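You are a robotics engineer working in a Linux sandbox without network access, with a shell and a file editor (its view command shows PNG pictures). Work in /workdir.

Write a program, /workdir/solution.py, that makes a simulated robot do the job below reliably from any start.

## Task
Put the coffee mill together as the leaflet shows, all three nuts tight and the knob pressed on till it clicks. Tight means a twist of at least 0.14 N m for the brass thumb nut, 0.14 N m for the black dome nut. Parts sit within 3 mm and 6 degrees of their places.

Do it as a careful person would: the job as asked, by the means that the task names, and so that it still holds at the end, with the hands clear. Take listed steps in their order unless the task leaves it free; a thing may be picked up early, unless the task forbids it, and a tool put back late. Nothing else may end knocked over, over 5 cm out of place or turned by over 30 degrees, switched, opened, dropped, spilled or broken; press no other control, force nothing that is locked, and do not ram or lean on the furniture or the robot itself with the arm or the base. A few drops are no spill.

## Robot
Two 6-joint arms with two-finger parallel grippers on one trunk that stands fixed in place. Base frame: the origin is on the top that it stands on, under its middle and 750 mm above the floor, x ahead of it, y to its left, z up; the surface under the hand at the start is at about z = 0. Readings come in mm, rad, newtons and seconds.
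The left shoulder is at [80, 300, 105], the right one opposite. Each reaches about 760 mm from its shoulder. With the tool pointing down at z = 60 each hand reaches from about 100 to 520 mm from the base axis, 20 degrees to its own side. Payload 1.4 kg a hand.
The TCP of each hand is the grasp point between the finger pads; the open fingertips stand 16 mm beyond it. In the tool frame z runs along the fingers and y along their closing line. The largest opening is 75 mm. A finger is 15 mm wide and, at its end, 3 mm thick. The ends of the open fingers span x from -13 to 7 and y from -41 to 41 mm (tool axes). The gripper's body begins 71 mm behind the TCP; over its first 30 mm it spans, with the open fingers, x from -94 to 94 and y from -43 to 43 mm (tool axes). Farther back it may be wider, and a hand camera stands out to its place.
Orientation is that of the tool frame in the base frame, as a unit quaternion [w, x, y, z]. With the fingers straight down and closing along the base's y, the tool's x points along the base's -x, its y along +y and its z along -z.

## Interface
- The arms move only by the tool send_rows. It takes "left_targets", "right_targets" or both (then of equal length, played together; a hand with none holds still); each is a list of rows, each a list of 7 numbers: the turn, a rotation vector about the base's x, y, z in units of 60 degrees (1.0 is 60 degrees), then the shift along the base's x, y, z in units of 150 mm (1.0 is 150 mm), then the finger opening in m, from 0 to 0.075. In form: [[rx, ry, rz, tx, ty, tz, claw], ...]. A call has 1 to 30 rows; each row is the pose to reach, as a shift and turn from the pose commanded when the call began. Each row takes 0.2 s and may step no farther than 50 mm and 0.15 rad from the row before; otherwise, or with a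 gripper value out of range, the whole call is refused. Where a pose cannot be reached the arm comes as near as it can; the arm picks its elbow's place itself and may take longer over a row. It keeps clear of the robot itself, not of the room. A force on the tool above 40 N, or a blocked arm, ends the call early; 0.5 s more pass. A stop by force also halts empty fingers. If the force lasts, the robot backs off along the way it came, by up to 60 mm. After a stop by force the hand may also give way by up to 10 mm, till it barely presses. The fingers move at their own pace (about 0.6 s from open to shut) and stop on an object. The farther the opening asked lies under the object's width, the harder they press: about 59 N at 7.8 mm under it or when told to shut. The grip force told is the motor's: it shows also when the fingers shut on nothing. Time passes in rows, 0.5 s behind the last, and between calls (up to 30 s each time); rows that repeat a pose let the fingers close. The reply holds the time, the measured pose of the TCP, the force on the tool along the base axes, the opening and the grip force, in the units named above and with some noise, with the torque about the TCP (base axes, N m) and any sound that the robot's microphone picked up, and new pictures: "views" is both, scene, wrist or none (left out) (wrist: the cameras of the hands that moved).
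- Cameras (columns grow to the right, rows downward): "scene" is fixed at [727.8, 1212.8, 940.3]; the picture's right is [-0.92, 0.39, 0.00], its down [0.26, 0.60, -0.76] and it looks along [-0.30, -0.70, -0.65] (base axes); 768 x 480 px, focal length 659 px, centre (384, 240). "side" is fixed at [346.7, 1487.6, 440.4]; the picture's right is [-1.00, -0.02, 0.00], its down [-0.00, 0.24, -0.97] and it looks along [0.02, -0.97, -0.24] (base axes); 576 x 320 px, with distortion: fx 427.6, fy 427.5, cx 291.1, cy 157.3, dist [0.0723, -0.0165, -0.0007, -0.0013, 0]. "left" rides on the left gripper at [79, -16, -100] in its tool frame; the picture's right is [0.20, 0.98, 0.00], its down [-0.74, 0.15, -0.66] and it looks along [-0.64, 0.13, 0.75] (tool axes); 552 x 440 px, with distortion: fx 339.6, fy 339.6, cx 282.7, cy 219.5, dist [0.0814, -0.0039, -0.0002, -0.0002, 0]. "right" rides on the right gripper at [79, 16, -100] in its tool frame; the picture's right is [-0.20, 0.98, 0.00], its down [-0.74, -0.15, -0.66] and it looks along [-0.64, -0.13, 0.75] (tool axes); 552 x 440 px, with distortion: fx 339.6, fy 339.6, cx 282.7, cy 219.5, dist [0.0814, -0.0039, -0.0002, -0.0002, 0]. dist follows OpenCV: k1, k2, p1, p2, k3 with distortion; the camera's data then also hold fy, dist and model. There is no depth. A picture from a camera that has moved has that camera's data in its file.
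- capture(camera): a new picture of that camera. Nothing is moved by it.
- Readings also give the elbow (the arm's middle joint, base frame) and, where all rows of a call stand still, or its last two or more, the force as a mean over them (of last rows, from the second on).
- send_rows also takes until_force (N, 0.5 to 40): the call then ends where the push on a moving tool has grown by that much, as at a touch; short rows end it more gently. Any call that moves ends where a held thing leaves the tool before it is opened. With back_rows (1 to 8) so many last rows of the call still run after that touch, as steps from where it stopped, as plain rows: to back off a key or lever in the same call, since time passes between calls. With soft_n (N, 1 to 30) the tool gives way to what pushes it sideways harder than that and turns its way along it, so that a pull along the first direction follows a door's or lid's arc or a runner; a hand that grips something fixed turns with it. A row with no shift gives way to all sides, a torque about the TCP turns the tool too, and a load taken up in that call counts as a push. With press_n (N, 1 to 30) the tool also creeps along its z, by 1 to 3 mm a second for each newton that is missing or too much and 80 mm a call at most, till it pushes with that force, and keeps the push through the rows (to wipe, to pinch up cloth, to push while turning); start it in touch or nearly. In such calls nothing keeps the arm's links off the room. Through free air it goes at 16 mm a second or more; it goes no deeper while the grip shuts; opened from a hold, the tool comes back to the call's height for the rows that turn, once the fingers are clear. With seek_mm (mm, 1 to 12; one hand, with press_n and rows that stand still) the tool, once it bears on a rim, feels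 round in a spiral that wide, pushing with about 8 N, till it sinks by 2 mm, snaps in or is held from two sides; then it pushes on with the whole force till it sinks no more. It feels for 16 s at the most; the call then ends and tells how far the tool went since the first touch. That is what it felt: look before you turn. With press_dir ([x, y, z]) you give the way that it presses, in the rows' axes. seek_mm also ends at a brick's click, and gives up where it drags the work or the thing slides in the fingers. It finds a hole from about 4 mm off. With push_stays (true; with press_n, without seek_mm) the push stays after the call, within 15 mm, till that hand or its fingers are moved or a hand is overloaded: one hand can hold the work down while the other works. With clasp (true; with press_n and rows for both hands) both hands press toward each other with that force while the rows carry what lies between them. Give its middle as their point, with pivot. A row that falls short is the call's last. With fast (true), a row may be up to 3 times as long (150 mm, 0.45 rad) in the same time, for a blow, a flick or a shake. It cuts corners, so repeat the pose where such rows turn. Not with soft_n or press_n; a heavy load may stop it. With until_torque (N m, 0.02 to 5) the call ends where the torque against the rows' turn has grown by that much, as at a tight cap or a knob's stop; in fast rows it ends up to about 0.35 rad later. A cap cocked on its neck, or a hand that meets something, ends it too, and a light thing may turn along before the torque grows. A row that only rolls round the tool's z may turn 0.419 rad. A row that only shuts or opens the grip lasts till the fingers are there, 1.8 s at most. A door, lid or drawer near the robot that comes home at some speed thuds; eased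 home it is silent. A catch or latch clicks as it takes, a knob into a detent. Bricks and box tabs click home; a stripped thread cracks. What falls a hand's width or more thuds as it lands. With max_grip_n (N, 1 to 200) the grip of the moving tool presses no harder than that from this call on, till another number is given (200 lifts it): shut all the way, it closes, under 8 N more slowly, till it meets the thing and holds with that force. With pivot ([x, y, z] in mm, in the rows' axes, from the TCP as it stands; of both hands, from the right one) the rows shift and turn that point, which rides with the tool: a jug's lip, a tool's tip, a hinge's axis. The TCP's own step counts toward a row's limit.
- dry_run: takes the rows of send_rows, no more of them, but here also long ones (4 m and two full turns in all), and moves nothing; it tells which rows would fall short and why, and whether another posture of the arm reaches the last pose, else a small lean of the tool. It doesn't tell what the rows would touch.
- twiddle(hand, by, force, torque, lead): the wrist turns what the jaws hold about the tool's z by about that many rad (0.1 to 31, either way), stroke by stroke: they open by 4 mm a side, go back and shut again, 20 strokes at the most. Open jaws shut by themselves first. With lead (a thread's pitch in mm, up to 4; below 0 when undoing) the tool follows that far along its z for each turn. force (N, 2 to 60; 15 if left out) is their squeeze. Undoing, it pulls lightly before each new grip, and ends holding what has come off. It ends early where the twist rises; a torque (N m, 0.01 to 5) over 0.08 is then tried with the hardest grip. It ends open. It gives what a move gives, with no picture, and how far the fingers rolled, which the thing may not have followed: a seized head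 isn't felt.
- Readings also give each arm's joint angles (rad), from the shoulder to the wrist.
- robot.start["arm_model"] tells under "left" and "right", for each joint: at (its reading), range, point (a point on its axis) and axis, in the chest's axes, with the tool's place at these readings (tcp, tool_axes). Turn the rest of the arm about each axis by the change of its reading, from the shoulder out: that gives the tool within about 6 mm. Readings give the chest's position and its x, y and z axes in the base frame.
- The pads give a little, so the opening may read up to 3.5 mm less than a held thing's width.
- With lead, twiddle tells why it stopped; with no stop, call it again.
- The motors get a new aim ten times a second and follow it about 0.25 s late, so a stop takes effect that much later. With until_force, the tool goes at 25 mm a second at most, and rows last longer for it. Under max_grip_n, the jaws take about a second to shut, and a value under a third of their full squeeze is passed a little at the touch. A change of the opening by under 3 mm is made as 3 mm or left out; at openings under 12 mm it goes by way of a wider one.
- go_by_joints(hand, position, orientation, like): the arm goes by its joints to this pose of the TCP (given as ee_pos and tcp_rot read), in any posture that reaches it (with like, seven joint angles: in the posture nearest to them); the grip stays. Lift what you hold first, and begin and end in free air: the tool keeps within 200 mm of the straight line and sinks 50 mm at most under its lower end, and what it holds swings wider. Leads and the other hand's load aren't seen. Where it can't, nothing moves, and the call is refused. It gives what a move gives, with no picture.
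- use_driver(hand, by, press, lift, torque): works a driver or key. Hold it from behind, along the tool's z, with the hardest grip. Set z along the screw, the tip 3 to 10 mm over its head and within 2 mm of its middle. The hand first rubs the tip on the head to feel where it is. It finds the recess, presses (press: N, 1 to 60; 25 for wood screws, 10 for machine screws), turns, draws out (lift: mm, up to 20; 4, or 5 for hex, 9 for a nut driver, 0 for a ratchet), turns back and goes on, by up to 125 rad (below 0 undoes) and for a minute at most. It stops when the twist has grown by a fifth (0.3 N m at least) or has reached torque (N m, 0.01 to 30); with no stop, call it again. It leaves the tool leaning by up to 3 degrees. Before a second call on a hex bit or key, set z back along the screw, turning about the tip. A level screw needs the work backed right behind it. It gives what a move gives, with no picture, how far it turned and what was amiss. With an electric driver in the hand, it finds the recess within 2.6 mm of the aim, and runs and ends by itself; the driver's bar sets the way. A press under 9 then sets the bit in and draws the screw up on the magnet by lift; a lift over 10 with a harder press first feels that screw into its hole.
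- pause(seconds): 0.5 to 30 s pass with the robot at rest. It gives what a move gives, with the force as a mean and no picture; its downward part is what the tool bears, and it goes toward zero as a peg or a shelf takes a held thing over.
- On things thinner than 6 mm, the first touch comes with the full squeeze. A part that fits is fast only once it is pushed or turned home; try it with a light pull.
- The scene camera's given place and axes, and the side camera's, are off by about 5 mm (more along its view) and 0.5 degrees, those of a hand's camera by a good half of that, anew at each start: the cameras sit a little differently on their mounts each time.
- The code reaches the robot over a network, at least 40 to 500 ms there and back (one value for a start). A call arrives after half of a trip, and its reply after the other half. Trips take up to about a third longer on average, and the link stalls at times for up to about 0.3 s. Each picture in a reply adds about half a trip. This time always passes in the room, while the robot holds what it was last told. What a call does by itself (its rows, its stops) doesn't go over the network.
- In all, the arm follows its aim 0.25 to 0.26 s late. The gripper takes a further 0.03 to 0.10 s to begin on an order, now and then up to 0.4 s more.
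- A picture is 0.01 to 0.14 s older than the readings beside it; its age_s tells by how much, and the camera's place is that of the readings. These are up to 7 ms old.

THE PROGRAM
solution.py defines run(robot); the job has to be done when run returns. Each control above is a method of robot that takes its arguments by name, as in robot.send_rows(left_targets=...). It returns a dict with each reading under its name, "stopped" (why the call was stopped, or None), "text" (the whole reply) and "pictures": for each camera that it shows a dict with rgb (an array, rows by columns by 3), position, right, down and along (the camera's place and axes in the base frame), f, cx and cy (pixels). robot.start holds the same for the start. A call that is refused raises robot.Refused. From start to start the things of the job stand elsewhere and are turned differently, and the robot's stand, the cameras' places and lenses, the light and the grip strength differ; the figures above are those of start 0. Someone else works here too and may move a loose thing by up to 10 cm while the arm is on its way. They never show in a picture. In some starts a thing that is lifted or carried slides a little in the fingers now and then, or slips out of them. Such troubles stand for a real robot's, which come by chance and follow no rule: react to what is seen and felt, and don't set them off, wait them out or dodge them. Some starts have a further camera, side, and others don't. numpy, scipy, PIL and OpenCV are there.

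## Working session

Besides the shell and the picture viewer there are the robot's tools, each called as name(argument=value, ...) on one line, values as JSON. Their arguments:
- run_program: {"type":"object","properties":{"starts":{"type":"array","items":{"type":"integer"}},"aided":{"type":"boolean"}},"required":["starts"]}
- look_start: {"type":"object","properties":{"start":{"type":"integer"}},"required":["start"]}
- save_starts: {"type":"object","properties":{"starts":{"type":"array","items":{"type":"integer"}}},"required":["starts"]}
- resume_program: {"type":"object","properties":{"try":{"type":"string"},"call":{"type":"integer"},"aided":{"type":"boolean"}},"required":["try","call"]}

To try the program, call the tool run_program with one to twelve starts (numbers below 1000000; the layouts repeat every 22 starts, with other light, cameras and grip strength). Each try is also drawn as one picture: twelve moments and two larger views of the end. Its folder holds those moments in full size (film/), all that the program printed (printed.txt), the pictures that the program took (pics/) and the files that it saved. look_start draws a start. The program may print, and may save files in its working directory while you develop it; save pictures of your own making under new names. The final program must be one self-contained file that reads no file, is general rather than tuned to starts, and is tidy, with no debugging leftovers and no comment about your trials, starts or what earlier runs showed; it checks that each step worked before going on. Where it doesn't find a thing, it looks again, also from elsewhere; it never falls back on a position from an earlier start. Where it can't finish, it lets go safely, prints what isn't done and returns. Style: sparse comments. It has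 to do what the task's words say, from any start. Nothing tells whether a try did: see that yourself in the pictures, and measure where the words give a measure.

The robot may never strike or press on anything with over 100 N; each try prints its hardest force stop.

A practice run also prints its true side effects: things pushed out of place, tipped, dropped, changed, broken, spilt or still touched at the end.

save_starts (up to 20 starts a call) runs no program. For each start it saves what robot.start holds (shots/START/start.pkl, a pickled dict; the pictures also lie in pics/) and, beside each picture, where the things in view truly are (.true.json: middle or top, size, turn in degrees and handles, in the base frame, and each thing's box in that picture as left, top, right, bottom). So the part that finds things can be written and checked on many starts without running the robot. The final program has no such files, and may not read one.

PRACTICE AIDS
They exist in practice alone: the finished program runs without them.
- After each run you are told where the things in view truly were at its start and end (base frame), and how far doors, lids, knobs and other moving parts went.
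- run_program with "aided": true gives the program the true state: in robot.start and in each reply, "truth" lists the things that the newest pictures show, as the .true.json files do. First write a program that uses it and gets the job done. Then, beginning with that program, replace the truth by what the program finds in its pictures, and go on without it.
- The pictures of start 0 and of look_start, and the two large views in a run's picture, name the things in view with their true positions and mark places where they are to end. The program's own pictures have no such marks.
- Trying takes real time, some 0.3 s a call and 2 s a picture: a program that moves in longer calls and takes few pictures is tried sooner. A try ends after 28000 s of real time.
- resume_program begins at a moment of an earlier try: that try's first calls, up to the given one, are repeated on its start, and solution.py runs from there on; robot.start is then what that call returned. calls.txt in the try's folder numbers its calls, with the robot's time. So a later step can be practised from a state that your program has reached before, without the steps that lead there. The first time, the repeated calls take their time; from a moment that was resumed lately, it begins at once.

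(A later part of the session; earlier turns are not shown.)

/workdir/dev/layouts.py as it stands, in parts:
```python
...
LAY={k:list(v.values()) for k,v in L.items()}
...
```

```bash
cd /workdir && cat dev/S.py dev/layouts.py dev/mont.py dev/build.py; ls view runs | head -80; python - <<'E'
import sys; sys.path.insert(0,'dev')
import layouts
for x in layouts.LAY[11]: print(x)
E
```

```text
import glob as _g,pickle,time,sys,os
for _f in sorted(_g.glob('/workdir/src/*.py')): exec(compile(open(_f).read(),_f,'exec'))
np.set_printoptions(precision=2,suppress=True,linewidth=200)
from mont import mont
def draw(pic,items,zoom=2,crop=None,gamma=.7,flip=True,label=None):
    im=(255*(pic.rgb[:,:,::-1]/255.)**gamma).astype('uint8');pts=[]
    for solid,T,*scr in items:
        o=Outline(pic,solid,T,scr[0] if scr else (),most=2000);pts.append(o.place(T)[0])
    P=np.vstack(pts) if pts else np.zeros((0,2))
    if crop is None: crop=(0,0,*pic.size)
    elif isinstance(crop,int):
        if not len(P): return np.zeros((50,50,3),'uint8')
        lo=np.maximum(P.min(0)-crop,0).astype(int);hi=(P.max(0)+crop).astype(int);crop=(*lo,*hi)
    im=im[crop[1]:crop[3],crop[0]:crop[2]]
    if zoom>20: zoom=zoom/max(im.shape[:2])
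    im=cv2.resize(im,None,fx=zoom,fy=zoom,interpolation=cv2.INTER_CUBIC)
    for k,p in enumerate(pts):
        for u,v in (p-crop[:2]+.5)*zoom-.5: cv2.circle(im,(int(round(u)),int(round(v))),0,[(0,0,255),(0,255,0),(255,0,255),(0,255,255),(255,255,0)][k%5],-1)
    im=im[::-1,::-1].copy() if flip else im
    if label: cv2.putText(im,str(label),(3,14),0,.5,(0,255,255),1)
    return im
def rectify(pic,T,o,a,b,ra,rb,s=4,grid=10,gamma=.7):
    A,B=np.meshgrid(np.arange(ra[0],ra[1],1/s),np.arange(rb[1],rb[0],-1/s))
    uv=pic.project(apply(T,vec(*o)+A[...,None]*vec(*a)+B[...,None]*vec(*b))).astype(np.float32)
    im=cv2.remap((255*(pic.rgb[:,:,::-1]/255.)**gamma).astype('uint8'),uv,None,cv2.INTER_CUBIC)
    for x in range(int(np.ceil(ra[0]/grid))*grid,int(ra[1]),grid):
        for y in range(int(np.ceil(rb[0]/grid))*grid,int(rb[1])+1,grid):
            cv2.drawMarker(im,(int((x-ra[0])*s),int((rb[1]-y)*s)),(0,0,255) if x and y else (0,255,0),0,3)
        if x%(2*grid)==0: cv2.putText(im,str(x),(int((x-ra[0])*s)-8,im.shape[0]-3),0,.33,(0,255,255))
    for y in range(int(np.ceil(rb[0]/grid))*grid,int(rb[1])+1,grid): cv2.putText(im,str(y),(0,int((rb[1]-y)*s)+3),0,.33,(0,255,255))
    return im
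def coarse(pic,solid,T,cov,screens=(),reach=45,n=4,rolls=(0,)):
    c=apply(T,solid.middle);uv=pic.project(c);c0=[]
    for a in rolls:
        T1=turned(T,unit(c)*a,c);o=Outline(pic,solid,T1,screens,200)
        for s,d in peaks(o.slide(T1,reach,2),n):
            c0.append((s,turned(T1,np.cross(unit(c),pic.rays(uv+d)),np.zeros(3))))
    c0.sort(key=lambda x:-x[0])
    return max((Fit(pic,solid,T1,T1,cov,screens) for s,T1 in c0[:n]),key=lambda f:f.score)
def boot(pic,solid,T,screens=(),n=30,mm=9,deg=3,seed=0,reach=60):
    rng=np.random.default_rng(seed);c=apply(T,solid.middle);uv=pic.project(c);c0=[]
    for k in range(n):
        T1=turned(T,rng.normal(size=3)*deg*DEG*(k>0),c);T1=shifted(T1,unit(c)*rng.normal()*mm*(k>0));o=Outline(pic,solid,T1,screens,200)
        if len(o.P)<6: continue
        for s,d in peaks(o.slide(T1,reach,3),2):
            c0.append((s,turned(T1,np.cross(unit(c),pic.rays(uv+d)),np.zeros(3))))
    c0.sort(key=lambda x:-x[0])
    return max((Fit(pic,solid,T1,T1,spread(8,5),screens,(6,4,2.5,1.5,1)) for s,T1 in c0[:6]),key=lambda f:f.score)
def dims_fit(make,D,free,views,cov,iters=4,widths=None,sd=2.):
    """views: dicts with pic,T,prior,screens. Refines D[free] and the poses together."""
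    for it in range(iters):
        width=widths[it] if widths else max(1,3*.6**it)
        sol=make(D);E0=np.vstack([p.edges() for p in sol.pieces_for(D)]) if hasattr(sol,'pieces_for') else np.vstack([p.edges() for p in sol.pieces])
        row,t=sol.source;pts=lambda E:E[row,0]+(E[row,1]-E[row,0])*t[:,None]
        dP=np.stack([(pts(np.vstack([p.edges() for p in make({**D,k:D[k]+.01},True)]))-pts(E0))/.01 for k in free],2)
        n=len(free);Hh=np.eye(n)/sd**2;b=np.zeros(n);keep=[]
        for v in views:
            c=v.get('cov',cov);f=Fit(v['pic'],sol,v['T'],v['prior'],c,v.get('screens',()),(width*1.5,width));v['T']=f.T;v['score']=f.score;v['fit']=f
            if f.shown==0: continue
            o=f.outline;J,off,lk=o.equations(f.T,width);w=o.weight*lk/(lk+.15)/(12*(.4*width)**2)
            K=np.einsum('ij,ijk->ik',J[:,:3],dP[o.index]);st=np.linalg.inv(c)
            A=np.linalg.inv(J.T@(J*w[:,None])+st);Bm=J.T@(K*w[:,None]);g=J.T@(w*off)+st@twist(f.T,v['prior'])
            Hh+=K.T@(K*w[:,None])-Bm.T@A@Bm;b+=K.T@(w*off)-Bm.T@A@g
        d=np.linalg.solve(Hh,b);s=np.sqrt(np.diag(np.linalg.inv(Hh)))
        for k,x in zip(free,d): D[k]+=x
    print(' '.join('%s=%.2f(%.2f)'%(k,D[k],x) for k,x in zip(free,s)));print('scores',np.array([v['score'] for v in views]))
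    return make(D)
import json,glob,pickle,numpy as np,cv2
L={}
for s in range(40):
    for t in json.load(open(f'/workdir/shots/{s}/pics/000_scene.true.json'))['things']:
        L.setdefault(s%22,{})[(t['name'],tuple(t['centre']))]=t
LAY={k:list(v.values()) for k,v in L.items()}
if __name__=='__main__':
    ims=[]
    S=0.27
    for k in range(22):
        im=np.full((290,380,3),255,np.uint8)
        P=lambda x,y:(int((900-y)*S),int((850-x)*S))
        for b in((60,300),(60,-300)):
            cv2.circle(im,P(*b),int(45*S),(0,0,0),-1);cv2.circle(im,P(*b),int(480*S),(200,200,200),1)
        cv2.circle(im,P(0,0),int(45*S),(120,60,60),-1)
        ab={'coffee mill body':'B','grounds drawer':'D','burr spindle':'S','copper hopper':'H','hopper lid':'L','grind wheel':'W','steel crank':'C','brass thumb nut':'t','black dome nut':'d','crank knob':'K','ring burr':'R'}
        for t in LAY[k]:
            c=np.array(t['centre'][:2]);a=np.radians(t['yaw']);R=np.array([[np.cos(a),-np.sin(a)],[np.sin(a),np.cos(a)]])
            pts=np.array([P(*(c+R@(np.array(t['size'][:2])*u/2))) for u in([1,1],[1,-1],[-1,-1],[-1,1])])
            cv2.polylines(im,[pts],True,(0,0,200) if t['name'] in ab else (150,150,0),1)
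            if t['name'] in('coffee mill body','grounds drawer'): cv2.line(im,P(*c),P(*(c+R@[0,-90])),(0,150,0),1)
            if t['name'] in ab: cv2.putText(im,ab[t['name']],tuple(np.array(P(*c))+[3,-3]),0,0.45,(200,0,0),1)
        cv2.putText(im,str(k),(5,20),0,0.7,(0,0,0),2);cv2.rectangle(im,(0,0),(379,289),(0,0,0))
        ims.append(im)
    ims+= [ims[0]*0]*2
    cv2.imwrite('view/a.png',np.vstack([np.hstack(ims[i:i+4]) for i in range(0,24,4)]))
import sys,cv2,numpy as np
def mont(files,out,cols=2,w=768,h=480,label=True):
    ims=[]
    for f in files:
        im=cv2.imread(f) if isinstance(f,str) else f
        s=min(w/im.shape[1],h/im.shape[0])
        im=cv2.resize(im,None,fx=s,fy=s,interpolation=cv2.INTER_AREA if s<1 else cv2.INTER_CUBIC)
        c=np.zeros((h,w,3),np.uint8); c[:im.shape[0],:im.shape[1]]=im[:h,:w]
        if label and isinstance(f,str): cv2.putText(c,f[-40:],(3,14),0,0.45,(0,255,255),1)
        ims.append(c)
    while len(ims)%cols: ims.append(np.zeros((h,w,3),np.uint8))
    cv2.imwrite(out,np.vstack([np.hstack(ims[i:i+cols]) for i in range(0,len(ims),cols)]))
if __name__=='__main__':
    mont(sys.argv[5:],sys.argv[1],int(sys.argv[2]),int(sys.argv[3]),int(sys.argv[4]))
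import glob,sys
def source(extra=''):
    return ''.join(open(f).read() for f in sorted(glob.glob('/workdir/src/*.py')))+extra
if __name__=='__main__':
    open('/workdir/solution.py','w').write(source(''.join(open(f).read() for f in sys.argv[1:])))
runs:
002_start1
004_start4
005_start4
006_start7
007_start7
008_start11
009_start11
010_start20
011_start11
012_start11
013_start11
014_start11
015_start11
016_start11
017_start11
018_start11
018_start14
018_start7
019_start11
020_start11
021_start11
022_start11
023_start110
023_start111
023_start112
023_start113
023_start114
023_start115
023_start116
023_start117
023_start118
023_start119
023_start120
023_start121

view:
a.png
b.png
c.png
{'name': 'coffee mill body', 'centre': [225.0, 406.0, 47.0], 'size': [140.0, 138.0, 93.0], 'yaw': 158.0, 'tilt': 0, 'foot_top_z': [0.0, 93.0], 'box': [314, 210, 402, 294]}
{'name': 'grounds drawer', 'centre': [280.0, 586.0, 21.0], 'size': [104.0, 136.0, 42.0], 'yaw': 89.0, 'tilt': 0, 'foot_top_z': [0.0, 42.0], 'box': [268, 279, 340, 341]}
{'name': 'ring burr', 'centre': [304.0, 54.0, 11.0], 'size': [53.0, 42.0, 22.0], 'yaw': 105.0, 'tilt': 0, 'foot_top_z': [0.0, 22.0], 'box': [371, 150, 387, 167]}
{'name': 'burr spindle', 'centre': [263.0, 193.0, 63.0], 'size': [25.0, 25.0, 113.0], 'yaw': -121.0, 'tilt': 0, 'foot_top_z': [6.0, 119.0], 'box': [370, 159, 380, 197]}
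{'name': 'copper hopper', 'centre': [68.0, 748.0, 23.0], 'size': [127.0, 127.0, 46.0], 'yaw': 117.0, 'tilt': 0, 'foot_top_z': [0.0, 46.0], 'box': [334, 380, 409, 441]}
{'name': 'hopper lid', 'centre': [162.0, 23.0, 7.0], 'size': [82.0, 82.0, 14.0], 'yaw': 65.0, 'tilt': 0, 'foot_top_z': [0.0, 14.0], 'box': [430, 155, 450, 176]}
{'name': 'grind wheel', 'centre': [80.0, 472.0, 5.0], 'size': [40.0, 40.0, 10.0], 'yaw': -178.0, 'tilt': 0, 'foot_top_z': [0.0, 10.0], 'box': [401, 290, 420, 308]}
{'name': 'steel crank', 'centre': [370.0, 376.0, 12.0], 'size': [106.0, 24.0, 24.0], 'yaw': -106.0, 'tilt': 0, 'foot_top_z': [0.0, 24.0], 'box': [287, 218, 320, 251]}
{'name': 'brass thumb nut', 'centre': [260.0, 717.0, 8.0], 'size': [22.0, 22.0, 15.0], 'yaw': 145.0, 'tilt': 0, 'foot_top_z': [0.0, 15.0], 'box': [276, 359, 288, 371]}
{'name': 'brass thumb nut', 'centre': [405.0, 570.0, 8.0], 'size': [22.0, 22.0, 15.0], 'yaw': 129.0, 'tilt': 0, 'foot_top_z': [0.0, 15.0], 'box': [245, 285, 256, 296]}
{'name': 'black dome nut', 'centre': [411.0, 129.0, 10.0], 'size': [22.0, 22.0, 20.0], 'yaw': -140.0, 'tilt': 0, 'foot_top_z': [0.0, 20.0], 'box': [325, 162, 334, 172]}
{'name': 'crank knob', 'centre': [334.0, 792.0, 13.0], 'size': [29.0, 29.0, 40.0], 'yaw': -171.0, 'tilt': 81, 'foot_top_z': [-4.0, 31.0], 'box': [217, 376, 241, 393]}
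{'name': 'ring shelf', 'centre': [341.0, -270.0, 6.0], 'size': [133.0, 119.0, 12.0], 'yaw': -90.0, 'tilt': 0, 'foot_top_z': [0.0, 12.0], 'box': [410, 82, 429, 106]}
{'name': 'leaflet', 'centre': [561.0, 344.0, 133.0], 'size': [420.0, 193.0, 265.0], 'yaw': -92.0, 'tilt': 0, 'foot_top_z': [0.0, 265.0], 'box': [137, 64, 308, 281]}
{'name': 'wooden pillar', 'centre': [228.0, -280.0, 60.0], 'size': [18.0, 18.0, 100.0], 'yaw': -90.0, 'tilt': 0, 'foot_top_z': [10.0, 110.0], 'box': [439, 64, 448, 98]}
{'name': 'wooden pillar', 'centre': [228.0, -330.0, 60.0], 'size': [18.0, 18.0, 100.0], 'yaw': -90.0, 'tilt': 0, 'foot_top_z': [10.0, 110.0], 'box': [446, 56, 453, 89]}
```

View /workdir/start0/pics/000_scene.png

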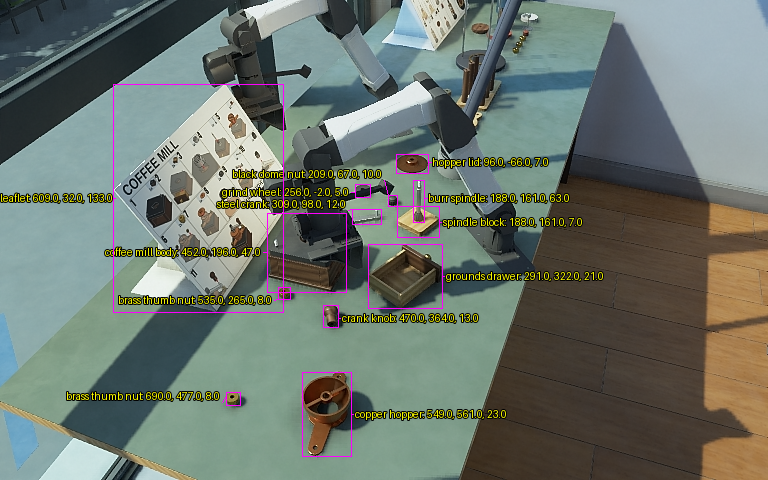

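```bash
cd /workdir && python dev/layouts.py && python - <<'E'
import sys,numpy as np; sys.path.insert(0,'dev')
import layouts
ab={'coffee mill body':'B','grounds drawer':'D','ring burr':'R','burr spindle':'S','copper hopper':'H','brass thumb nut':'t','hopper lid':'L','grind wheel':'W','steel crank':'C','black dome nut':'d','crank knob':'K'}
for k in range(22):
    s=[]
    for n,a in ab.items():
        for x in layouts.LAY[k]:
            if x['name']==n:
                d=np.array(x['centre'][:2])-(60,300);s.append('%s%d/%d'%(a,np.hypot(*d),np.degrees(np.arctan2(d[1],d[0]))))
    print(k,*s)
E
```

```text
0 B405/-14 D232/5 R171/-105 S188/-47 H554/28 t654/15 t476/-4 L367/-84 W360/-57 C320/-39 d276/-57 K414/8
1 B225/35 D198/88 R294/-25 S135/-36 H425/93 t408/21 t345/64 L322/-63 W229/-32 C393/-44 d91/8 K418/49
2 B334/-12 D262/41 R202/-79 S223/-36 H669/24 t445/19 t654/11 L366/-72 W95/-131 C120/62 d298/-31 K448/0
3 B231/16 D342/-26 R214/-48 S220/-75 H436/36 t405/13 t180/-23 L272/-124 W373/-47 C404/-63 d169/-97 K565/19
4 B171/16 D267/67 R209/-108 S148/-55 H456/66 t384/38 t480/37 L422/-44 W373/-29 C262/-47 d304/-10 K468/27
5 B364/-23 D303/31 R405/-84 S274/-54 H166/-10 t439/-3 t560/17 L397/-54 W395/-72 C163/-75 d382/-104 K562/7
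6 B177/66 D321/34 R233/5 S226/-54 H476/65 t341/91 t565/37 L274/-14 W509/-50 C135/-28 d318/-77 K472/41
7 B238/10 D255/75 R298/-34 S161/-64 H476/85 t353/36 t351/47 L418/-70 W289/-68 C423/-43 d243/-41 K546/63
8 B173/25 D350/-15 R202/-87 S160/-55 H568/33 t641/0 t508/13 L423/-95 W279/-81 C403/-59 d328/-74 K404/16
9 B360/-50 D353/12 R204/-33 S217/-61 H525/28 t720/6 t547/-4 L417/-81 W327/-13 C149/-79 d296/-81 K522/5
10 B377/-30 D273/18 R361/-51 S238/-67 H504/32 t467/15 t666/13 L448/-83 W306/-84 C238/-22 d373/-111 K453/-6
11 B196/32 D360/52 R346/-45 S229/-27 H448/88 t462/64 t438/38 L295/-69 W173/83 C319/13 d390/-25 K563/60
12 B231/36 D485/64 R288/-2 S192/-11 H413/89 t404/54 t579/77 L367/-43 W371/-63 C122/-59 d136/72 K665/68
13 B328/-24 D408/16 R230/24 S218/-58 H685/12 t490/-1 t351/2 L448/-83 W133/-93 C225/1 d329/-77 K339/32
14 B284/34 D199/76 R134/-21 S199/-54 H441/85 t440/62 t231/11 L348/-41 W405/-77 C507/-53 d158/-74 K469/44
15 B306/-67 D177/-12 R744/-81 S468/-80 H179/39 t403/26 t415/-44 L595/-77 W772/-65 C485/-61 d556/-60 K308/-30
16 B352/-24 D157/20 R344/-74 S161/-51 H462/32 t354/0 t608/2 L447/-83 W164/-102 C289/-57 d250/-81 K316/12
17 B171/16 D245/54 R310/-3 S253/-30 H546/72 t465/44 t170/110 L435/-41 W145/-69 C307/-59 d254/-53 K293/92
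18 B233/72 D420/72 R312/45 S200/0 H602/89 t395/41 t501/60 L347/-11 W250/-73 C394/-39 d248/-22 K507/53
19 B304/-9 D348/29 R259/-72 S294/-45 H631/6 t536/25 t501/3 L407/-78 W199/-83 C117/21 d198/-118 K771/17
20 B271/20 D317/79 R145/54 S153/-31 H542/74 t624/66 t331/58 L225/-75 W333/-77 C267/-12 K433/47
21 B346/-14 D397/24 R168/27 S160/-37 H576/33 t475/-1 t599/22 L170/-97 W432/-72 C311/-53 d175/-6 K626/4
```

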